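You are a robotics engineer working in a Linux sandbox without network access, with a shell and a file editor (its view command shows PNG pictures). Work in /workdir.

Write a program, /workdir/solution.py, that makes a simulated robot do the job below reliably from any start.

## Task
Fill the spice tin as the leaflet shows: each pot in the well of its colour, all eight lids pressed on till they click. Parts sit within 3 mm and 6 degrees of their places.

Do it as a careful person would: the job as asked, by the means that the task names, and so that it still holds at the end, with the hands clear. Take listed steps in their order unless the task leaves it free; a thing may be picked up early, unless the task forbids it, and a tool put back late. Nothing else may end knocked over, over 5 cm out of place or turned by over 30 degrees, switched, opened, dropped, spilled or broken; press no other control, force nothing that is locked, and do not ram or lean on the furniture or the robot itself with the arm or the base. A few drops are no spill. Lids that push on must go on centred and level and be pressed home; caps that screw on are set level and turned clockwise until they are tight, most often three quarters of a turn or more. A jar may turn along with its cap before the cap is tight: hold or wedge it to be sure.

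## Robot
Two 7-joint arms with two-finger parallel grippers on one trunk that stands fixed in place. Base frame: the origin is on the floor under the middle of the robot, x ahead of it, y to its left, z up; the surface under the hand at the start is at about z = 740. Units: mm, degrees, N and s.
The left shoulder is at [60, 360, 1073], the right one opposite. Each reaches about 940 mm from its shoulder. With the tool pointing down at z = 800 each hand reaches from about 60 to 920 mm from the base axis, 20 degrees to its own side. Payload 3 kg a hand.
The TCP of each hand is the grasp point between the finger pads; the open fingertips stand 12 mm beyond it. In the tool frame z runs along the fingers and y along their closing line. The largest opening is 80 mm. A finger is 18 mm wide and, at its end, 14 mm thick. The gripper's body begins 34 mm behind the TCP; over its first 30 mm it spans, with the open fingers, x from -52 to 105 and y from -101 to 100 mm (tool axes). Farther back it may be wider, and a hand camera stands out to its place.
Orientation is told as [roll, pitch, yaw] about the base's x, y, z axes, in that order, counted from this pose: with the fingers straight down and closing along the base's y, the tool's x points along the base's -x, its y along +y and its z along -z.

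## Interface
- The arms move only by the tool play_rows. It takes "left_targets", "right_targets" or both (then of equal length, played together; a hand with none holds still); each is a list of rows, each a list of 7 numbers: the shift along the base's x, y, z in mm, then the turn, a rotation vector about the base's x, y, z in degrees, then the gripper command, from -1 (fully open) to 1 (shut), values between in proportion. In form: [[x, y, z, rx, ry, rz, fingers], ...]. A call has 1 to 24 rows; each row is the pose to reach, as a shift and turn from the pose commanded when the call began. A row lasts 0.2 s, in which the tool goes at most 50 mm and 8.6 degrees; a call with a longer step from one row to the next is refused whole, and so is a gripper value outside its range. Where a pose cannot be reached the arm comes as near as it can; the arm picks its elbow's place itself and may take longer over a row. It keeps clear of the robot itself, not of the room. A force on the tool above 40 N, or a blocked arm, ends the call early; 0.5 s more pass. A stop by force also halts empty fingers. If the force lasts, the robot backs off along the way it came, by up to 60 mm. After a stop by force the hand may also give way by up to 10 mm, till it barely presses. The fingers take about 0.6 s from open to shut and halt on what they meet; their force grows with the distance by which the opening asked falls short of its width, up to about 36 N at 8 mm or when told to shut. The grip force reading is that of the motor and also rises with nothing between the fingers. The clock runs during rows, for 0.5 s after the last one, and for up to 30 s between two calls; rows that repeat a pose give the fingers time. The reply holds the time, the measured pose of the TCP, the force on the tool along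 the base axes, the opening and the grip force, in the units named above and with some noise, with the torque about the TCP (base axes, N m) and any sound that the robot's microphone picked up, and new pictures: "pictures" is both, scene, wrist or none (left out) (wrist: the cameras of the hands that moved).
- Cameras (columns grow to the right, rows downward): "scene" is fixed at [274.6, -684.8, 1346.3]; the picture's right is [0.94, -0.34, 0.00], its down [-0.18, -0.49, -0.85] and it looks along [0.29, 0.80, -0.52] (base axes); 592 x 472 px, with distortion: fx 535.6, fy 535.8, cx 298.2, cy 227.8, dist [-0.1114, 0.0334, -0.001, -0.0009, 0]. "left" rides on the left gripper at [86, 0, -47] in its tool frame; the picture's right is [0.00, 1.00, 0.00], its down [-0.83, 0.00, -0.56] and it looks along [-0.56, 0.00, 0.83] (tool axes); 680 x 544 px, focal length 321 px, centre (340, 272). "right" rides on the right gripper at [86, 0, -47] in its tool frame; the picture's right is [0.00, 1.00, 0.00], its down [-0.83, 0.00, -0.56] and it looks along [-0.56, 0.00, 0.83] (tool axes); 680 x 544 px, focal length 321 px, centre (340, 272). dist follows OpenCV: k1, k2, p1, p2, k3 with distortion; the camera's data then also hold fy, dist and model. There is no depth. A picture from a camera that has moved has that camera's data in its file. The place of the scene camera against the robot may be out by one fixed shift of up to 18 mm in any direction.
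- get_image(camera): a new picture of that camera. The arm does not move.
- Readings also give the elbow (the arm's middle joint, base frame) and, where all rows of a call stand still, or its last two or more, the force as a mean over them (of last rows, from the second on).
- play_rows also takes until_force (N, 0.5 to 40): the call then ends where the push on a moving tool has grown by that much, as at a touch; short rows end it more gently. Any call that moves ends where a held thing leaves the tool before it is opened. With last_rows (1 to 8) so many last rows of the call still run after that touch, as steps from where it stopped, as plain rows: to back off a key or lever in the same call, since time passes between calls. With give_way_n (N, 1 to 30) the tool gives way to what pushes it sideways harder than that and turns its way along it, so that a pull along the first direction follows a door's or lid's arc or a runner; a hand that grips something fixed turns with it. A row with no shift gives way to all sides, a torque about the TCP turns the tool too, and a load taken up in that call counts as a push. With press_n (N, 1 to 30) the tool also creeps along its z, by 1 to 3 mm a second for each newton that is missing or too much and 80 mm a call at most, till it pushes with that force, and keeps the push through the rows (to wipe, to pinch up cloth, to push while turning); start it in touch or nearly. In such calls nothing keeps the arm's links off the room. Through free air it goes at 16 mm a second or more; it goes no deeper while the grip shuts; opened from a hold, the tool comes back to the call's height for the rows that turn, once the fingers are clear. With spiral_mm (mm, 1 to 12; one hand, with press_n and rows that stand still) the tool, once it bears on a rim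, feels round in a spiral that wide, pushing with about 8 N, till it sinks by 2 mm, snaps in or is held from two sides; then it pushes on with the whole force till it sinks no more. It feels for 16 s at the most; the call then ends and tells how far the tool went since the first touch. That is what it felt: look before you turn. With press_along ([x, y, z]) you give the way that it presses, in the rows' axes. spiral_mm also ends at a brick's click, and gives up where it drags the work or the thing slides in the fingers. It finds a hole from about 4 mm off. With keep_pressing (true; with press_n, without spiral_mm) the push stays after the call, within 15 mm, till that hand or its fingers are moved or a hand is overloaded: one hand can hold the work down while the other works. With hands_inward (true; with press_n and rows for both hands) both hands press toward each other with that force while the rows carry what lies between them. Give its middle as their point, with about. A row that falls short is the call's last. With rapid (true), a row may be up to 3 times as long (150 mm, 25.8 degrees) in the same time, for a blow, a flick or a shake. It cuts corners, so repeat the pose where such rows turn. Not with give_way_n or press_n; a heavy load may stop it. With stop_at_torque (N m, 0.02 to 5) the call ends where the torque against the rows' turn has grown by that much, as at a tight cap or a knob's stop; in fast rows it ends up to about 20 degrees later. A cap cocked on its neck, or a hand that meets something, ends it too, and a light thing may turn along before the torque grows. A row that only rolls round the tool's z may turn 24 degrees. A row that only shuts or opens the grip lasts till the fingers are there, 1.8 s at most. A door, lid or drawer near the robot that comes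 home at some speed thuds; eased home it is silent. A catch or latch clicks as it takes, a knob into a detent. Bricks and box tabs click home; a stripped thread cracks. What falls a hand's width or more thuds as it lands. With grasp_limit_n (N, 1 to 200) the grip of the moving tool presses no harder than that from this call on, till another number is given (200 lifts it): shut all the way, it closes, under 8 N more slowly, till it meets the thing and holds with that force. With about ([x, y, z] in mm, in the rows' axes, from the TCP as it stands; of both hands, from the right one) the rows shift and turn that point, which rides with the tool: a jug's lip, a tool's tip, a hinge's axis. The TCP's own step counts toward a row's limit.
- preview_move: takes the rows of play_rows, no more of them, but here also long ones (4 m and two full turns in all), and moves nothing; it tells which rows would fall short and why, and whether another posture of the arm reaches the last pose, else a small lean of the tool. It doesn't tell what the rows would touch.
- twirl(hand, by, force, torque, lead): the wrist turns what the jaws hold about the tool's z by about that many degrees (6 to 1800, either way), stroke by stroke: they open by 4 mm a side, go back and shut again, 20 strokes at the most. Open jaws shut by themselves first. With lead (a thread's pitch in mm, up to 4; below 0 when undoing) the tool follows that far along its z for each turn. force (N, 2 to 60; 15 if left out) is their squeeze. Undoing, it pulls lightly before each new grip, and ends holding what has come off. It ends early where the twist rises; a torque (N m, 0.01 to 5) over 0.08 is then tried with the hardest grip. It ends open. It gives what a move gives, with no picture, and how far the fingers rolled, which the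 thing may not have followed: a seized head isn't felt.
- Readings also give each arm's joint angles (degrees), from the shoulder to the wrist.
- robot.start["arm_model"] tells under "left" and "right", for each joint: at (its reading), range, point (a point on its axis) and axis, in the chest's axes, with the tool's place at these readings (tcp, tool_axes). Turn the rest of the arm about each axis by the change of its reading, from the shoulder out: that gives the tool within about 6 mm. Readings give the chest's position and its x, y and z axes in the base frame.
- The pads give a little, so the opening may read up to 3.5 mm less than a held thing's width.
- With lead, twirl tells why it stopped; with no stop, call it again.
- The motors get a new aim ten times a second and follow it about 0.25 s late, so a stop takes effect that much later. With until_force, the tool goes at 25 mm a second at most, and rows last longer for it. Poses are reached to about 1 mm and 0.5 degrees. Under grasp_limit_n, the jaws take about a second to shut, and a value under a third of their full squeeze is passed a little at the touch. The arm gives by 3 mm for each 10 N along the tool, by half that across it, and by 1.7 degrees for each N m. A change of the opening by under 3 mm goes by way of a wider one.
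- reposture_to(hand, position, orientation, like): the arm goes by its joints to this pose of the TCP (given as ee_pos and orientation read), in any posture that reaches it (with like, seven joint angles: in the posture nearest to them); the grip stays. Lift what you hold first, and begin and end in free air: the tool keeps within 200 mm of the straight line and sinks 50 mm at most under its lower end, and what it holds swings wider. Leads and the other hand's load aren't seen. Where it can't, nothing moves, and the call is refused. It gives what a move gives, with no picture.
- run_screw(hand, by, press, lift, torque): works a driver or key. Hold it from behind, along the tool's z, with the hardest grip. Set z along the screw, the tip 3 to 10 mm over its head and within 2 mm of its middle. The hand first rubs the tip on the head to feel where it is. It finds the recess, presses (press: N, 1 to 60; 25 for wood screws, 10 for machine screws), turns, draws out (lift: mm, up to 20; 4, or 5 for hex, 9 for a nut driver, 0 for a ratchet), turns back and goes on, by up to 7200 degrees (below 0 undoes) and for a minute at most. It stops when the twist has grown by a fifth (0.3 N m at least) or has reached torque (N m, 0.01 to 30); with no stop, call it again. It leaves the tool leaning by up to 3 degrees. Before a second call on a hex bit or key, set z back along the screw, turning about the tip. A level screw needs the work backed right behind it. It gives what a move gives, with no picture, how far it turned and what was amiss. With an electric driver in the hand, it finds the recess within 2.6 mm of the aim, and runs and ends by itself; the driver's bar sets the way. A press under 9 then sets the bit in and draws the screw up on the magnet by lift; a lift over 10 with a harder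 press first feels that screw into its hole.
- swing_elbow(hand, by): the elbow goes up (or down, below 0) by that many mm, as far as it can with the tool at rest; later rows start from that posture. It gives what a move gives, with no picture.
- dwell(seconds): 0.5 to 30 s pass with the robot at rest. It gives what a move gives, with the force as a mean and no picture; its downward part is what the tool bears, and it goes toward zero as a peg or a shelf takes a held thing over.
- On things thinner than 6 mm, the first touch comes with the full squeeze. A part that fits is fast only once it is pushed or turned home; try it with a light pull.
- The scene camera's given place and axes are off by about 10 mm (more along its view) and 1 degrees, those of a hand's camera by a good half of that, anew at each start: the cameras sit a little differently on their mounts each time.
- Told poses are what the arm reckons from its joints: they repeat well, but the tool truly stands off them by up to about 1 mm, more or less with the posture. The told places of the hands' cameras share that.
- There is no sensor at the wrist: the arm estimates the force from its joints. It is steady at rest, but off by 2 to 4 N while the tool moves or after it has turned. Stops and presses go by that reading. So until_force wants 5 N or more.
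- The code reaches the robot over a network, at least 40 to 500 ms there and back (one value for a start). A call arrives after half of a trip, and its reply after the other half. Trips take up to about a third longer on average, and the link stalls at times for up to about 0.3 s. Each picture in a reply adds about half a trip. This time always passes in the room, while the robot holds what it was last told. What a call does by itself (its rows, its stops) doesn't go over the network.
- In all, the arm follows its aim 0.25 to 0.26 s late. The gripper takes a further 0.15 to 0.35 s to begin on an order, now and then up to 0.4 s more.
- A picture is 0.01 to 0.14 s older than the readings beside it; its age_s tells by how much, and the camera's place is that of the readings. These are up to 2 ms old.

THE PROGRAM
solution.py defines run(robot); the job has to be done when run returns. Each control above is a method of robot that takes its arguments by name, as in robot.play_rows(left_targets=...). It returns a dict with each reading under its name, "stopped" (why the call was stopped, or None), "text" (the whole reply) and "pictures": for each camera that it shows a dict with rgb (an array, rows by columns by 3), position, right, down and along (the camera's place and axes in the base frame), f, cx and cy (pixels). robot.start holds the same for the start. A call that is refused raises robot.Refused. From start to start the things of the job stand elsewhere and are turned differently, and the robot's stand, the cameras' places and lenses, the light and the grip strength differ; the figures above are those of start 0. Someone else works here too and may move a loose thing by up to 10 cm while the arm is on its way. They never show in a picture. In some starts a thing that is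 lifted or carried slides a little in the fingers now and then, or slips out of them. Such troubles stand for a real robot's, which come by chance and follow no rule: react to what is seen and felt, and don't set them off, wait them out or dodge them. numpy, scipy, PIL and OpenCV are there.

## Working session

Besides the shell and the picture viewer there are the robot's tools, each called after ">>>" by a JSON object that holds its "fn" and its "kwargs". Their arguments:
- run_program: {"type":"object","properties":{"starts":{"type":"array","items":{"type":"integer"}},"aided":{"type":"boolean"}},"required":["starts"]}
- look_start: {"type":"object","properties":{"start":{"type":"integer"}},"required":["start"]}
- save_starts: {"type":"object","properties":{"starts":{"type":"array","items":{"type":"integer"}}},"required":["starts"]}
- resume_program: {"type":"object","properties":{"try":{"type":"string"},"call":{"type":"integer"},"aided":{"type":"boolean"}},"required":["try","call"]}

Start 0 reads:
time_s: 0.0
left_ee_pos: [398.9, 357.4, 1043.7]
left_orientation: [0.0, 0.0, 0.0]
left_force: [0.0, 0.0, 0.0]
left_moment: [0.0, 0.0, 0.0]
left_finger_gap: 80.0
left_grasp_force: 0.1
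left_joint angles: [-4.1, -36.5, 4.4, 157.2, 3.1, 59.3, -2.2]
left_elbow: [-61.1, 345.0, 1375.9]
right_ee_pos: [484.8, -20.2, 1100.7]
right_orientation: [0.0, 0.0, 0.0]
right_force: [0.0, 0.0, 0.0]
right_moment: [0.0, 0.0, 0.0]
right_finger_gap: 80.0
right_grasp_force: 0.1
right_joint angles: [31.7, -1.9, 6.9, 116.3, 0.3, 65.5, 38.5]
right_elbow: [116.2, -314.1, 1390.9]
chest position: [0.1, 0.1, 1072.9]
chest axes: [[1.0, 0.0, 0.0], [0.0, 1.0, 0.0], [0.0, 0.0, 1.0]]
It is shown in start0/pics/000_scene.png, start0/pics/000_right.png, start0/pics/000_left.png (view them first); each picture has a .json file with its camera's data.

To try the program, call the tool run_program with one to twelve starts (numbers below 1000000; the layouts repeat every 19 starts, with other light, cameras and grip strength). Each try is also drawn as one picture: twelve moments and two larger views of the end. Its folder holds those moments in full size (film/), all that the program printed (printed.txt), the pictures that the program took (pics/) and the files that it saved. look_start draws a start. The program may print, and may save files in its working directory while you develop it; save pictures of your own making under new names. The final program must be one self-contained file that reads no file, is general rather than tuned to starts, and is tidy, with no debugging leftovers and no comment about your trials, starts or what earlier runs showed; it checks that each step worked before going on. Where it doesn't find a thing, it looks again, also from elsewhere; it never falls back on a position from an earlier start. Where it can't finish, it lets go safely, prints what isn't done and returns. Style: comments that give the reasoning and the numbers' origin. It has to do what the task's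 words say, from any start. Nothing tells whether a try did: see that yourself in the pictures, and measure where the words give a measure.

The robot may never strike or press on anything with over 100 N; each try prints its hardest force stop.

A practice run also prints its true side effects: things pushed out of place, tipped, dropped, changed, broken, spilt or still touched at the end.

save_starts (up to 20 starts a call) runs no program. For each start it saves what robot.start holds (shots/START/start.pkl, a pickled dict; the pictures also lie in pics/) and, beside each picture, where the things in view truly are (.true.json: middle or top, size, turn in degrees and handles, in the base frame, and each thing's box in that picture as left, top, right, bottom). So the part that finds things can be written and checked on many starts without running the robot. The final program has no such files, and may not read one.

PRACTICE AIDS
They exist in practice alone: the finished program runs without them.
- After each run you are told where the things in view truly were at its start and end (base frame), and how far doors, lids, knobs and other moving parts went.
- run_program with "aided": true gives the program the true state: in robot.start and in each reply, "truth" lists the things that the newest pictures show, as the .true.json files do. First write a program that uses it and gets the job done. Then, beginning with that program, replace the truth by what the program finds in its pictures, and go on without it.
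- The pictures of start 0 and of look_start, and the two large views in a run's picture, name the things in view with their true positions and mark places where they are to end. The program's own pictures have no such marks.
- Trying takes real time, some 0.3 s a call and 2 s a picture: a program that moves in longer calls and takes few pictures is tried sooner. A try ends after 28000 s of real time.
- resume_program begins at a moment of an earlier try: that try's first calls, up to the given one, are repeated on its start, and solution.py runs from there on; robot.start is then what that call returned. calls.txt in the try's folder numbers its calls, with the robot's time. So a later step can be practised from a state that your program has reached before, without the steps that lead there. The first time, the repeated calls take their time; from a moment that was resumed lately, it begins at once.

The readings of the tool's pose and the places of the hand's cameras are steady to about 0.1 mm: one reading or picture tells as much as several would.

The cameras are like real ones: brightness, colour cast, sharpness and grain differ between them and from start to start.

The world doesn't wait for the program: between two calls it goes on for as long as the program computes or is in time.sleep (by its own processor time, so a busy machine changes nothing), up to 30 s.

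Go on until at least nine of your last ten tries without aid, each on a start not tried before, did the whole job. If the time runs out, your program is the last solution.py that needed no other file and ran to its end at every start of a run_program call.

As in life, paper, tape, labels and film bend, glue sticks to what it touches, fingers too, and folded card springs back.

```bash
cd /workdir; ls -laR . | head -50; cat start0/pics/*.json; nproc; python3 -c "import cv2, scipy, numpy; print(cv2.__version__, scipy.__version__, numpy.__version__)"
```

```text
.:
total 16
drwxr-xr-x  4 agent agent 4096 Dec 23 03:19 .
drwxr-xr-x 22 root  root  4096 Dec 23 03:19 ..
drwxr-xr-x  2 agent agent 4096 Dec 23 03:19 pics
drwxr-xr-x  3 agent agent 4096 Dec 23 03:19 start0

./pics:
total 8
drwxr-xr-x 2 agent agent 4096 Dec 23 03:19 .
drwxr-xr-x 4 agent agent 4096 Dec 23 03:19 ..

./start0:
total 12
drwxr-xr-x 3 agent agent 4096 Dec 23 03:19 .
drwxr-xr-x 4 agent agent 4096 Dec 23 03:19 ..
drwxr-xr-x 2 agent agent 4096 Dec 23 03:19 pics

./start0/pics:
total 1264
drwxr-xr-x 2 agent agent   4096 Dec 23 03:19 .
drwxr-xr-x 3 agent agent   4096 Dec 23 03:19 ..
-rw-r--r-- 1 agent agent    191 Jan  1  1970 000_left.json
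-rw-r--r-- 1 agent agent 459280 Jan  1  1970 000_left.png
-rw-r--r-- 1 agent agent    195 Jan  1  1970 000_right.json
-rw-r--r-- 1 agent agent 454376 Jan  1  1970 000_right.png
-rw-r--r-- 1 agent agent    276 Jan  1  1970 000_scene.json
-rw-r--r-- 1 agent agent 352860 Jan  1  1970 000_scene.png
{"position": [313.9, 357.3, 1091.8], "right": [0.001, 1.0, -0.0019], "down": [0.8261, 0.0002, 0.5635], "along": [0.5635, -0.002, -0.8261], "f": 321.1, "cx": 340.0, "cy": 272.0, "age_s": 0.02}{"position": [398.6, -20.6, 1147.6], "right": [0.0005, 1.0, -0.0004], "down": [0.8263, -0.0002, 0.5632], "along": [0.5632, -0.0007, -0.8263], "f": 321.1, "cx": 340.0, "cy": 272.0, "age_s": 0.024}{"position": [274.6, -684.8, 1346.3], "right": [0.9411, -0.3381, 0.0], "down": [-0.1757, -0.4889, -0.8544], "along": [0.2889, 0.8041, -0.5195], "f": 535.6, "cx": 298.2, "cy": 227.8, "fy": 535.8, "dist": [-0.1114, 0.0334, -0.001, -0.0009, 0], "model": "radial", "age_s": 0.038}2
4.12.0 1.16.1 2.3.5
```

View /workdir/start0/pics/000_scene.png

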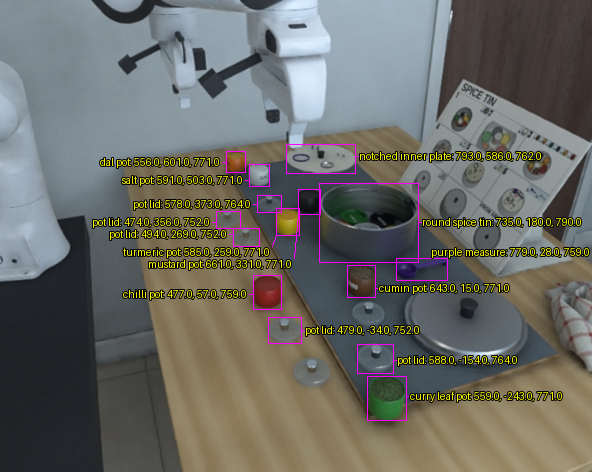

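View /workdir/start0/pics/000_right.png

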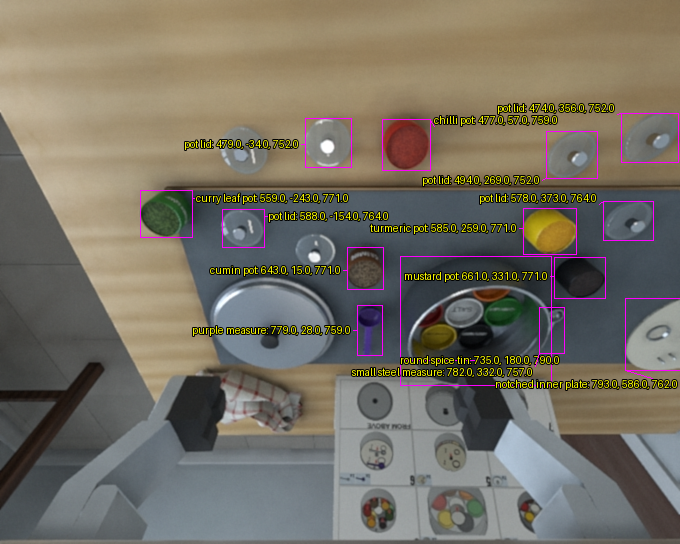

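View /workdir/start0/pics/000_left.png

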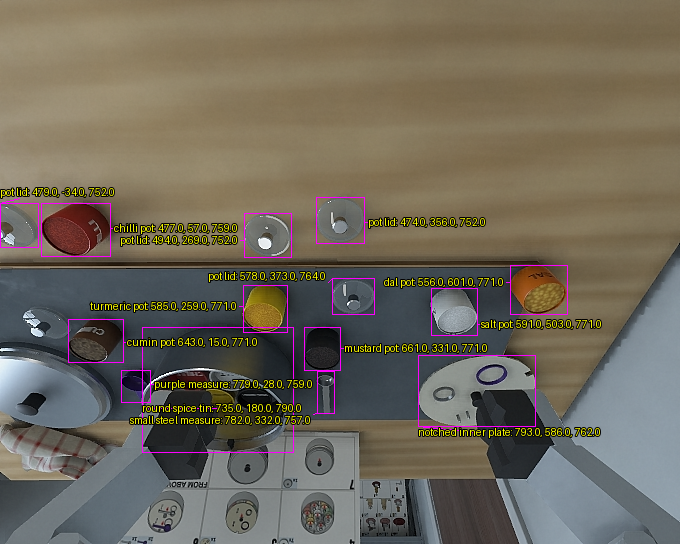

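>>> {"fn": "save_starts", "kwargs": {"starts": [0,1,2,3,4,5,6,7,8,9,10,11,12,13,14,15,16,17,18]}}

```text
shots/0: start.pkl, pics/000_scene.true.json, pics/000_right.true.json, pics/000_left.true.json
shots/1: start.pkl, pics/000_scene.true.json, pics/000_right.true.json, pics/000_left.true.json
shots/2: start.pkl, pics/000_scene.true.json, pics/000_right.true.json, pics/000_left.true.json
shots/3: start.pkl, pics/000_scene.true.json, pics/000_right.true.json, pics/000_left.true.json
shots/4: start.pkl, pics/000_scene.true.json, pics/000_right.true.json, pics/000_left.true.json
shots/5: start.pkl, pics/000_scene.true.json, pics/000_right.true.json, pics/000_left.true.json
shots/6: start.pkl, pics/000_scene.true.json, pics/000_right.true.json, pics/000_left.true.json
shots/7: start.pkl, pics/000_scene.true.json, pics/000_right.true.json, pics/000_left.true.json
shots/8: start.pkl, pics/000_scene.true.json, pics/000_right.true.json, pics/000_left.true.json
shots/9: start.pkl, pics/000_scene.true.json, pics/000_right.true.json, pics/000_left.true.json
shots/10: start.pkl, pics/000_scene.true.json, pics/000_right.true.json, pics/000_left.true.json
shots/11: start.pkl, pics/000_scene.true.json, pics/000_right.true.json, pics/000_left.true.json
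shots/12: start.pkl, pics/000_scene.true.json, pics/000_right.true.json, pics/000_left.true.json
shots/13: start.pkl, pics/000_scene.true.json, pics/000_right.true.json, pics/000_left.true.json
shots/14: start.pkl, pics/000_scene.true.json, pics/000_right.true.json, pics/000_left.true.json
shots/15: start.pkl, pics/000_scene.true.json, pics/000_right.true.json, pics/000_left.true.json
shots/16: start.pkl, pics/000_scene.true.json, pics/000_right.true.json, pics/000_left.true.json
shots/17: start.pkl, pics/000_scene.true.json, pics/000_right.true.json, pics/000_left.true.json
shots/18: start.pkl, pics/000_scene.true.json, pics/000_right.true.json, pics/000_left.true.json
```

```bash
cd /workdir; ls shots/0 shots/0/pics; cat shots/0/pics/000_scene.true.json; echo; python3 -c "
import pickle
s=pickle.load(open('shots/0/start.pkl','rb'))
for k,v in s.items():
    if k!='pictures': print(k, ':', v)
for k,v in s['pictures'].items(): print(k,{a:b for a,b in v.items() if a!='rgb'})
"
```

```text
shots/0:
pics
start.pkl

shots/0/pics:
000_left.json
000_left.png
000_left.true.json
000_right.json
000_right.png
000_right.true.json
000_scene.json
000_scene.png
000_scene.true.json
{"time_s": 0.0, "things": [{"name": "round spice tin", "centre": [735.0, 180.0, 790.0], "size": [200.0, 200.0, 76.0], "yaw": -90.0, "tilt": 0, "foot_top_z": [752.0, 828.0], "box": [319, 183, 418, 262]}, {"name": "salt pot", "centre": [591.0, 503.0, 771.0], "size": [50.0, 50.0, 38.0], "yaw": 25.0, "tilt": 0, "foot_top_z": [752.0, 790.0], "box": [249, 164, 269, 186]}, {"name": "chilli pot", "centre": [477.0, 57.0, 759.0], "size": [50.0, 50.0, 38.0], "yaw": 161.0, "tilt": 0, "foot_top_z": [740.0, 778.0], "box": [253, 275, 281, 309]}, {"name": "turmeric pot", "centre": [585.0, 259.0, 771.0], "size": [50.0, 50.0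, 38.0], "yaw": 87.0, "tilt": 0, "foot_top_z": [752.0, 790.0], "box": [276, 208, 299, 235]}, {"name": "mustard pot", "centre": [661.0, 331.0, 771.0], "size": [50.0, 50.0, 38.0], "yaw": 131.0, "tilt": 0, "foot_top_z": [752.0, 790.0], "box": [298, 189, 320, 214]}, {"name": "curry leaf pot", "centre": [559.0, -243.0, 771.0], "size": [50.0, 50.0, 38.0], "yaw": -158.0, "tilt": 0, "foot_top_z": [752.0, 790.0], "box": [367, 376, 406, 420]}, {"name": "dal pot", "centre": [556.0, 601.0, 771.0], "size": [50.0, 50.0, 38.0], "yaw": -78.0, "tilt": 0, "foot_top_z": [752.0, 790.0], "box": [226, 151, 245, 172]}, {"name": "cumin pot", "centre": [643.0, 15.0, 771.0], "size": [50.0, 50.0, 38.0], "yaw": -90.0, "tilt": 0, "foot_top_z": [752.0, 790.0], "box": [347, 265, 375, 297]}, {"name": "small steel measure", "centre": [782.0, 332.0, 757.0], "size": [102.0, 28.0, 11.0], "yaw": 0.0, "tilt": 0, "foot_top_z": [752.0, 763.0]}, {"name": "purple measure", "centre": [779.0, 28.0, 759.0], "size": [108.0, 40.0, 15.0], "yaw": 0.0, "tilt": 0, "foot_top_z": [752.0, 767.0], "box": [396, 258, 447, 280]}, {"name": "notched inner plate", "centre": [793.0, 586.0, 762.0], "size": [192.0, 192.0, 21.0], "yaw": 37.0, "tilt": 0, "foot_top_z": [752.0, 773.0], "box": [286, 144, 355, 173]}, {"name": "pot lid", "centre": [474.0, 356.0, 752.0], "size": [55.0, 55.0, 24.0], "yaw": 172.0, "tilt": 0, "foot_top_z": [740.0, 764.0], "box": [216, 211, 240, 228]}, {"name": "pot lid", "centre": [494.0, 269.0, 752.0], "size": [55.0, 55.0, 24.0], "yaw": 3.0, "tilt": 0, "foot_top_z": [740.0, 764.0], "box": [233, 228, 259, 246]}, {"name": "pot lid", "centre": [578.0, 373.0, 764.0], "size": [55.0, 55.0, 24.0], "yaw": 99.0, "tilt": 0, "foot_top_z": [752.0, 776.0], "box": [257, 195, 281, 212]}, {"name": "pot lid", "centre": [479.0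, -34.0, 752.0], "size": [55.0, 55.0, 24.0], "yaw": -112.0, "tilt": 0, "foot_top_z": [740.0, 764.0], "box": [268, 317, 301, 343]}, {"name": "pot lid", "centre": [588.0, -154.0, 764.0], "size": [55.0, 55.0, 24.0], "yaw": 3.0, "tilt": 0, "foot_top_z": [752.0, 776.0], "box": [357, 344, 393, 373]}]}
stopped : None
text : time_s: 0.0
left_ee_pos: [398.9, 357.4, 1043.7]
left_orientation: [0.0, 0.0, 0.0]
left_force: [0.0, 0.0, 0.0]
left_moment: [0.0, 0.0, 0.0]
left_finger_gap: 80.0
left_grasp_force: 0.1
left_joint angles: [-4.1, -36.5, 4.4, 157.2, 3.1, 59.3, -2.2]
left_elbow: [-61.1, 345.0, 1375.9]
right_ee_pos: [484.8, -20.2, 1100.7]
right_orientation: [0.0, 0.0, 0.0]
right_force: [0.0, 0.0, 0.0]
right_moment: [0.0, 0.0, 0.0]
right_finger_gap: 80.0
right_grasp_force: 0.1
right_joint angles: [31.7, -1.9, 6.9, 116.3, 0.3, 65.5, 38.5]
right_elbow: [116.2, -314.1, 1390.9]
chest position: [0.1, 0.1, 1072.9]
chest axes: [[1.0, 0.0, 0.0], [0.0, 1.0, 0.0], [0.0, 0.0, 1.0]]
time_s : 0.0
left_ee_pos : [398.9, 357.4, 1043.7]
left_orientation : [0.0, 0.0, 0.0]
left_force : [0.0, 0.0, 0.0]
left_moment : [0.0, 0.0, 0.0]
left_finger_gap : 80.0
left_grasp_force : 0.1
left_joint angles : [-4.1, -36.5, 4.4, 157.2, 3.1, 59.3, -2.2]
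left_elbow : [-61.1, 345.0, 1375.9]
right_ee_pos : [484.8, -20.2, 1100.7]
right_orientation : [0.0, 0.0, 0.0]
right_force : [0.0, 0.0, 0.0]
right_moment : [0.0, 0.0, 0.0]
right_finger_gap : 80.0
right_grasp_force : 0.1
right_joint angles : [31.7, -1.9, 6.9, 116.3, 0.3, 65.5, 38.5]
right_elbow : [116.2, -314.1, 1390.9]
chest position : [0.1, 0.1, 1072.9]
chest axes : [[1.0, 0.0, 0.0], [0.0, 1.0, 0.0], [0.0, 0.0, 1.0]]
arm_model : {'left': {'at': [-4.11, -36.53, 4.43, 157.18, 3.12, 59.3, -2.16], 'range': [[-164.0, 164.0], [-99.0, 99.0], [-164.0, 164.0], [6.0, 174.0], [-164.0, 164.0], [-33.0, 179.0], [-209.0, 119.0]], 'point': [[60.0, 360.0, 0.0], [60.0, 360.0, 0.0], [-127.6, 346.5, 253.9], [-61.2, 344.9, 302.9], [310.9, 354.2, 177.7], [310.9, 354.2, 177.7], [398.9, 357.4, 70.7]], 'axis': [[0.0, 0.0, -1.0], [-0.0717, 0.9974, 0.0], [0.5937, 0.0427, -0.8035], [-0.0096, 0.9989, 0.046], [-0.8593, -0.0317, 0.5105], [-0.0374, 0.9993, -0.0008], [-0.0001, 0.0008, 1.0]], 'slides': [False, False, False, False, False, False, False], 'tcp': [398.9, 357.4, -29.3], 'tool_axes': [[-1.0, 0.0004, -0.0001], [0.0004, 1.0, -0.0008], [0.0001, -0.0008, -1.0]]}, 'right': {'at': [31.66, -1.86, 6.93, 116.32, 0.26, 65.52, 38.47], 'range': [[-164.0, 164.0], [-99.0, 99.0], [-164.0, 164.0], [6.0, 174.0], [-164.0, 164.0], [-33.0, 179.0], [-209.0, 119.0]], 'point': [[60.0, -360.0, 0.0], [60.0, -360.0, 0.0], [51.3, -365.4, 315.8], [115.7, -313.9, 318.5], [415.9, -74.9, 234.5], [415.9, -74.9, 234.5], [484.7, -20.2, 127.5]], 'axis': [[0.0, 0.0, 1.0], [-0.5248, 0.8512, 0.0], [-0.0276, -0.017, 0.9995], [-0.6236, 0.7817, -0.0039], [0.7125, 0.5663, -0.4143], [-0.6222, 0.7829, 0.0002], [-0.0002, 0.0002, -1.0]], 'slides': [False, False, False, False, False, False, False], 'tcp': [484.7, -20.1, 27.5], 'tool_axes':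 [[-1.0, 0.0, 0.0002], [0.0, 1.0, 0.0002], [-0.0002, 0.0002, -1.0]]}}
scene {'position': array([ 274.6, -684.8, 1346.3]), 'right': array([ 0.9411, -0.3381,  0.    ]), 'down': array([-0.1757, -0.4889, -0.8544]), 'along': array([ 0.2889,  0.8041, -0.5195]), 'f': 535.6, 'cx': 298.2, 'cy': 227.8, 'fy': 535.8, 'dist': array([-0.1114,  0.0334, -0.001 , -0.0009,  0.    ]), 'model': 'radial', 'age_s': 0.038}
right {'position': array([ 398.6,  -20.6, 1147.6]), 'right': array([ 5.e-04,  1.e+00, -4.e-04]), 'down': array([ 8.263e-01, -2.000e-04,  5.632e-01]), 'along': array([ 5.632e-01, -7.000e-04, -8.263e-01]), 'f': 321.1, 'cx': 340.0, 'cy': 272.0, 'age_s': 0.024}
left {'position': array([ 313.9,  357.3, 1091.8]), 'right': array([ 0.001 ,  1.    , -0.0019]), 'down': array([8.261e-01, 2.000e-04, 5.635e-01]), 'along': array([ 0.5635, -0.002 , -0.8261]), 'f': 321.1, 'cx': 340.0, 'cy': 272.0, 'age_s': 0.02}
```

```bash
cd /workdir; cat > tr.py <<'E'
import json,glob,pickle
def truth(s):
    T={}
    for c in ('scene','left','right'):
        for t in json.load(open(f'shots/{s}/pics/000_{c}.true.json'))['things']:
            T[(t['name'],tuple(t['centre']))]=t
    return [T[k] for k in sorted(T)]
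if __name__=='__main__':
  for s in range(19):
    st=pickle.load(open(f'shots/{s}/start.pkl','rb'))
    print('==',s,st['left_ee_pos'],st['right_ee_pos'],st['chest position'],st['pictures']['scene']['position'])
    for t in truth(s):
        if s<2 or 'pot' not in t['name']: print('  ',t['name'],t['centre'],t['size'],t['yaw'],t['foot_top_z'],{k:v for k,v in t.items() if k not in('name','centre','size','yaw','foot_top_z','box','tilt')})
E
python3 tr.py
python3 -c "
from PIL import Image
for k in range(2):
    M=Image.new('RGB',(592*3,472*3))
    for i in range(9): M.paste(Image.open(f'shots/{k*9+i+1}/pics/000_scene.png'),(592*(i%3),472*(i//3)))
    M.save(f'/tmp/m{k}.png')
"
```

```text
== 0 [398.9, 357.4, 1043.7] [484.8, -20.2, 1100.7] [0.1, 0.1, 1072.9] [ 274.6 -684.8 1346.3]
   chilli pot [477.0, 57.0, 759.0] [50.0, 50.0, 38.0] 161.0 [740.0, 778.0] {}
   cumin pot [643.0, 15.0, 771.0] [50.0, 50.0, 38.0] -90.0 [752.0, 790.0] {}
   curry leaf pot [559.0, -243.0, 771.0] [50.0, 50.0, 38.0] -158.0 [752.0, 790.0] {}
   dal pot [556.0, 601.0, 771.0] [50.0, 50.0, 38.0] -78.0 [752.0, 790.0] {}
   mustard pot [661.0, 331.0, 771.0] [50.0, 50.0, 38.0] 131.0 [752.0, 790.0] {}
   notched inner plate [793.0, 586.0, 762.0] [192.0, 192.0, 21.0] 37.0 [752.0, 773.0] {}
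   pot lid [474.0, 356.0, 752.0] [55.0, 55.0, 24.0] 172.0 [740.0, 764.0] {}
   pot lid [479.0, -34.0, 752.0] [55.0, 55.0, 24.0] -112.0 [740.0, 764.0] {}
   pot lid [494.0, 269.0, 752.0] [55.0, 55.0, 24.0] 3.0 [740.0, 764.0] {}
   pot lid [578.0, 373.0, 764.0] [55.0, 55.0, 24.0] 99.0 [752.0, 776.0] {}
   pot lid [588.0, -154.0, 764.0] [55.0, 55.0, 24.0] 3.0 [752.0, 776.0] {}
   purple measure [779.0, 28.0, 759.0] [108.0, 40.0, 15.0] 0.0 [752.0, 767.0] {}
   round spice tin [735.0, 180.0, 790.0] [200.0, 200.0, 76.0] -90.0 [752.0, 828.0] {}
   salt pot [591.0, 503.0, 771.0] [50.0, 50.0, 38.0] 25.0 [752.0, 790.0] {}
   small steel measure [782.0, 332.0, 757.0] [102.0, 28.0, 11.0] 0.0 [752.0, 763.0] {}
   turmeric pot [585.0, 259.0, 771.0] [50.0, 50.0, 38.0] 87.0 [752.0, 790.0] {}
== 1 [559.6, 308.5, 1098.1] [407.4, -51.1, 1111.9] [0.0, 0.2, 1073.0] [ 154.5 -709.8 1248.9]
   chilli pot [517.0, -104.0, 771.0] [50.0, 50.0, 38.0] -90.0 [752.0, 790.0] {}
   cumin pot [593.0, -35.0, 771.0] [50.0, 50.0, 38.0] -90.0 [752.0, 790.0] {}
   curry leaf pot [435.0, -107.0, 759.0] [50.0, 50.0, 38.0] -73.0 [740.0, 778.0] {}
   dal pot [470.0, 461.0, 767.0] [50.0, 50.0, 38.0] -147.0 [735.0, 798.0] {}
   mustard pot [431.0, 259.0, 759.0] [50.0, 50.0, 38.0] 90.0 [740.0, 778.0] {}
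   notched inner plate [666.0, 437.0, 762.0] [192.0, 192.0, 21.0] 95.0 [752.0, 773.0] {}
   pot lid [418.0, -20.0, 752.0] [55.0, 55.0, 24.0] 15.0 [740.0, 764.0] {}
   pot lid [418.0, 87.0, 752.0] [55.0, 55.0, 24.0] -33.0 [740.0, 764.0] {}
   pot lid [460.0, 350.0, 758.0] [55.0, 55.0, 24.0] -172.0 [739.0, 777.0] {}
   pot lid [508.0, 0.0, 764.0] [55.0, 55.0, 24.0] 99.0 [752.0, 776.0] {}
   pot lid [517.0, 130.0, 764.0] [55.0, 55.0, 24.0] -90.0 [752.0, 776.0] {}
   purple measure [729.0, -22.0, 759.0] [108.0, 40.0, 15.0] 0.0 [752.0, 767.0] {}
   round spice tin [685.0, 130.0, 790.0] [200.0, 200.0, 76.0] -90.0 [752.0, 828.0] {}
   salt pot [484.0, 597.0, 759.0] [50.0, 50.0, 38.0] -44.0 [740.0, 778.0] {}
   small steel measure [638.0, 300.0, 757.0] [102.0, 28.0, 11.0] 179.0 [752.0, 763.0] {}
   turmeric pot [537.0, 265.0, 771.0] [50.0, 50.0, 38.0] 21.0 [752.0, 790.0] {}
== 2 [562.3, 362.9, 1019.3] [532.0, -190.1, 1064.3] [0.2, 0.1, 1073.0] [   63.8 -1189.1  1250.5]
   notched inner plate [717.0, 342.0, 762.0] [192.0, 192.0, 21.0] -90.0 [752.0, 773.0] {}
   purple measure [729.0, -122.0, 759.0] [108.0, 40.0, 15.0] 0.0 [752.0, 767.0] {}
   round spice tin [685.0, 30.0, 790.0] [200.0, 200.0, 76.0] -90.0 [752.0, 828.0] {}
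   small steel measure [732.0, 182.0, 757.0] [102.0, 28.0, 11.0] 0.0 [752.0, 763.0] {}
== 3 [529.9, 344.1, 1029.4] [507.7, -168.2, 1099.3] [-0.0, -0.0, 1073.1] [  54.1 -759.2 1316.8]
   notched inner plate [765.0, 469.0, 762.0] [192.0, 192.0, 21.0] 76.0 [752.0, 773.0] {}
   purple measure [729.0, -72.0, 759.0] [108.0, 40.0, 15.0] 0.0 [752.0, 767.0] {}
   round spice tin [685.0, 80.0, 790.0] [200.0, 200.0, 76.0] -90.0 [752.0, 828.0] {}
   small steel measure [782.0, 285.0, 757.0] [102.0, 28.0, 11.0] -60.0 [752.0, 763.0] {}
== 4 [517.3, 445.7, 1007.3] [483.7, -39.4, 1041.1] [-0.0, -0.0, 1073.1] [ 180.3 -837.4 1130.5]
   notched inner plate [734.0, 500.0, 762.0] [192.0, 192.0, 21.0] -12.0 [752.0, 773.0] {}
   purple measure [678.0, 2.0, 759.0] [108.0, 40.0, 15.0] 178.0 [752.0, 767.0] {}
   round spice tin [679.0, 142.0, 790.0] [200.0, 200.0, 76.0] -90.0 [752.0, 828.0] {}
   small steel measure [699.0, 283.0, 757.0] [102.0, 28.0, 11.0] -3.0 [752.0, 763.0] {}
== 5 [576.7, 362.0, 1045.0] [582.9, -118.1, 1102.5] [-0.3, -0.1, 1073.2] [ 320.8 -904.8 1251.5]
   notched inner plate [787.0, 461.0, 762.0] [192.0, 192.0, 21.0] 133.0 [752.0, 773.0] {}
   purple measure [729.0, -72.0, 759.0] [108.0, 40.0, 15.0] 0.0 [752.0, 767.0] {}
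   round spice tin [685.0, 80.0, 790.0] [200.0, 200.0, 76.0] -90.0 [752.0, 828.0] {}
   small steel measure [581.0, 342.0, 757.0] [102.0, 28.0, 11.0] -173.0 [752.0, 763.0] {}
== 6 [444.9, 377.8, 1058.3] [484.0, -35.2, 1107.8] [-0.2, -0.1, 1072.8] [ 233.6 -684.9 1192.8]
   notched inner plate [751.0, 518.0, 762.0] [192.0, 192.0, 21.0] 97.0 [752.0, 773.0] {}
   purple measure [685.0, 11.0, 759.0] [108.0, 40.0, 15.0] -174.0 [752.0, 767.0] {}
   round spice tin [735.0, 180.0, 790.0] [200.0, 200.0, 76.0] -90.0 [752.0, 828.0] {}
   small steel measure [771.0, 361.0, 757.0] [102.0, 28.0, 11.0] -4.0 [752.0, 763.0] {}
== 7 [561.9, 392.3, 1032.5] [482.4, -49.1, 1018.0] [-0.0, -0.1, 1073.1] [  -19.7 -1019.4  1415.5]
   notched inner plate [726.0, 583.0, 762.0] [192.0, 192.0, 21.0] 12.0 [752.0, 773.0] {}
   purple measure [729.0, 28.0, 759.0] [108.0, 40.0, 15.0] 0.0 [752.0, 767.0] {}
   round spice tin [685.0, 180.0, 790.0] [200.0, 200.0, 76.0] -90.0 [752.0, 828.0] {}
   small steel measure [763.0, 406.0, 757.0] [102.0, 28.0, 11.0] -131.0 [752.0, 763.0] {}
== 8 [629.9, 251.1, 1024.2] [543.6, -260.0, 1033.4] [0.0, -0.0, 1072.8] [ 226.1 -915.4 1331.2]
   notched inner plate [744.0, 408.0, 762.0] [192.0, 192.0, 21.0] 150.0 [752.0, 773.0] {}
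   purple measure [758.0, -179.0, 759.0] [108.0, 40.0, 15.0] -168.0 [752.0, 767.0] {}
   round spice tin [722.0, -27.0, 790.0] [200.0, 200.0, 76.0] -1.0 [752.0, 828.0] {}
   small steel measure [799.0, 194.0, 757.0] [102.0, 28.0, 11.0] -48.0 [752.0, 763.0] {}
== 9 [475.7, 344.2, 1093.1] [630.6, -40.3, 1111.1] [-0.1, -0.1, 1073.1] [ 419.1 -829.  1158.6]
   notched inner plate [848.0, 478.0, 762.0] [192.0, 192.0, 21.0] 74.0 [752.0, 773.0] {}
   purple measure [779.0, -22.0, 759.0] [108.0, 40.0, 15.0] 0.0 [752.0, 767.0] {}
   round spice tin [735.0, 130.0, 790.0] [200.0, 200.0, 76.0] -90.0 [752.0, 828.0] {}
   small steel measure [782.0, 282.0, 757.0] [102.0, 28.0, 11.0] 0.0 [752.0, 763.0] {}
== 10 [558.1, 393.7, 1043.2] [650.4, -36.1, 1086.9] [0.1, 0.1, 1073.0] [ 188.8 -694.3 1125.1]
   notched inner plate [805.0, 625.0, 762.0] [192.0, 192.0, 21.0] -5.0 [752.0, 773.0] {}
   purple measure [829.0, 78.0, 759.0] [108.0, 40.0, 15.0] 0.0 [752.0, 767.0] {}
   round spice tin [785.0, 230.0, 790.0] [200.0, 200.0, 76.0] -90.0 [752.0, 828.0] {}
   small steel measure [915.0, 276.0, 757.0] [102.0, 28.0, 11.0] 87.0 [752.0, 763.0] {}
== 11 [463.8, 303.3, 1031.2] [406.8, -55.1, 1049.6] [-0.2, -0.0, 1073.0] [   -7.2 -1336.9  1588.7]
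   notched inner plate [747.0, 475.0, 762.0] [192.0, 192.0, 21.0] -164.0 [752.0, 773.0] {}
   purple measure [829.0, -22.0, 759.0] [108.0, 40.0, 15.0] 0.0 [752.0, 767.0] {}
   round spice tin [785.0, 130.0, 790.0] [200.0, 200.0, 76.0] -90.0 [752.0, 828.0] {}
   small steel measure [541.0, 466.0, 752.0] [102.0, 28.0, 11.0] 161.0 [740.0, 764.0] {}
== 12 [556.3, 243.4, 1028.6] [576.0, -200.3, 1053.1] [0.1, 0.2, 1073.0] [  98.8 -895.8 1077.1]
   notched inner plate [743.0, 408.0, 762.0] [192.0, 192.0, 21.0] 160.0 [752.0, 773.0] {}
   purple measure [431.0, -268.0, 747.0] [108.0, 40.0, 15.0] 95.0 [740.0, 755.0] {}
   round spice tin [688.0, 14.0, 790.0] [200.0, 200.0, 76.0] 5.0 [752.0, 828.0] {}
   small steel measure [740.0, 240.0, 757.0] [102.0, 28.0, 11.0] 18.0 [752.0, 763.0] {}
== 13 [535.6, 334.8, 1015.7] [652.5, -213.7, 1004.4] [0.0, -0.0, 1073.1] [  45.6 -692.5 1198.3]
   notched inner plate [706.0, 487.0, 762.0] [192.0, 192.0, 21.0] 31.0 [752.0, 773.0] {}
   purple measure [834.0, -79.0, 759.0] [108.0, 40.0, 15.0] 170.0 [752.0, 767.0] {}
   round spice tin [785.0, 80.0, 790.0] [200.0, 200.0, 76.0] -90.0 [752.0, 828.0] {}
   small steel measure [784.0, 275.0, 757.0] [102.0, 28.0, 11.0] 25.0 [752.0, 763.0] {}
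== 14 [399.4, 361.0, 1067.5] [408.6, -46.5, 1068.8] [-0.0, -0.0, 1073.0] [  32.2 -587.4 1262.6]
   notched inner plate [714.0, 533.0, 762.0] [192.0, 192.0, 21.0] -3.0 [752.0, 773.0] {}
   purple measure [694.0, 31.0, 759.0] [108.0, 40.0, 15.0] 14.0 [752.0, 767.0] {}
   round spice tin [685.0, 180.0, 790.0] [200.0, 200.0, 76.0] -90.0 [752.0, 828.0] {}
   small steel measure [741.0, 352.0, 757.0] [102.0, 28.0, 11.0] -3.0 [752.0, 763.0] {}
== 15 [420.7, 323.3, 1081.3] [553.0, -96.3, 1109.3] [0.2, 0.1, 1073.0] [ 312.  -838.9 1154.1]
   notched inner plate [777.0, 450.0, 762.0] [192.0, 192.0, 21.0] 176.0 [752.0, 773.0] {}
   purple measure [729.0, -72.0, 759.0] [108.0, 40.0, 15.0] 0.0 [752.0, 767.0] {}
   round spice tin [667.0, 102.0, 790.0] [200.0, 200.0, 76.0] 1.0 [752.0, 828.0] {}
   small steel measure [732.0, 232.0, 757.0] [102.0, 28.0, 11.0] 0.0 [752.0, 763.0] {}
== 16 [562.9, 375.7, 1020.4] [626.4, -121.3, 1046.0] [-0.1, 0.1, 1073.0] [  151.1 -1434.1  1612.5]
   notched inner plate [767.0, 392.0, 762.0] [192.0, 192.0, 21.0] -90.0 [752.0, 773.0] {}
   purple measure [779.0, -72.0, 759.0] [108.0, 40.0, 15.0] 0.0 [752.0, 767.0] {}
   round spice tin [735.0, 80.0, 790.0] [200.0, 200.0, 76.0] -90.0 [752.0, 828.0] {}
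   small steel measure [476.0, 230.0, 745.0] [102.0, 28.0, 11.0] -180.0 [740.0, 751.0] {}
== 17 [447.9, 491.8, 1023.8] [554.3, -11.7, 1074.5] [-0.1, -0.0, 1072.9] [ 160.9 -741.4 1140. ]
   notched inner plate [759.0, 559.0, 762.0] [192.0, 192.0, 21.0] -6.0 [752.0, 773.0] {}
   purple measure [729.0, 78.0, 759.0] [108.0, 40.0, 15.0] 0.0 [752.0, 767.0] {}
   round spice tin [651.0, 226.0, 790.0] [200.0, 200.0, 76.0] 95.0 [752.0, 828.0] {}
   small steel measure [709.0, 415.0, 757.0] [102.0, 28.0, 11.0] -171.0 [752.0, 763.0] {}
== 18 [590.5, 325.9, 1077.2] [631.0, -145.3, 1075.3] [-0.1, -0.0, 1073.1] [ 321.6 -909.2 1186.1]
   notched inner plate [858.0, 447.0, 762.0] [192.0, 192.0, 21.0] 14.0 [752.0, 773.0] {}
   purple measure [823.0, -82.0, 759.0] [108.0, 40.0, 15.0] -166.0 [752.0, 767.0] {}
   round spice tin [790.0, 78.0, 790.0] [200.0, 200.0, 76.0] -90.0 [752.0, 828.0] {}
   small steel measure [838.0, 229.0, 757.0] [102.0, 28.0, 11.0] 0.0 [752.0, 763.0] {}
```

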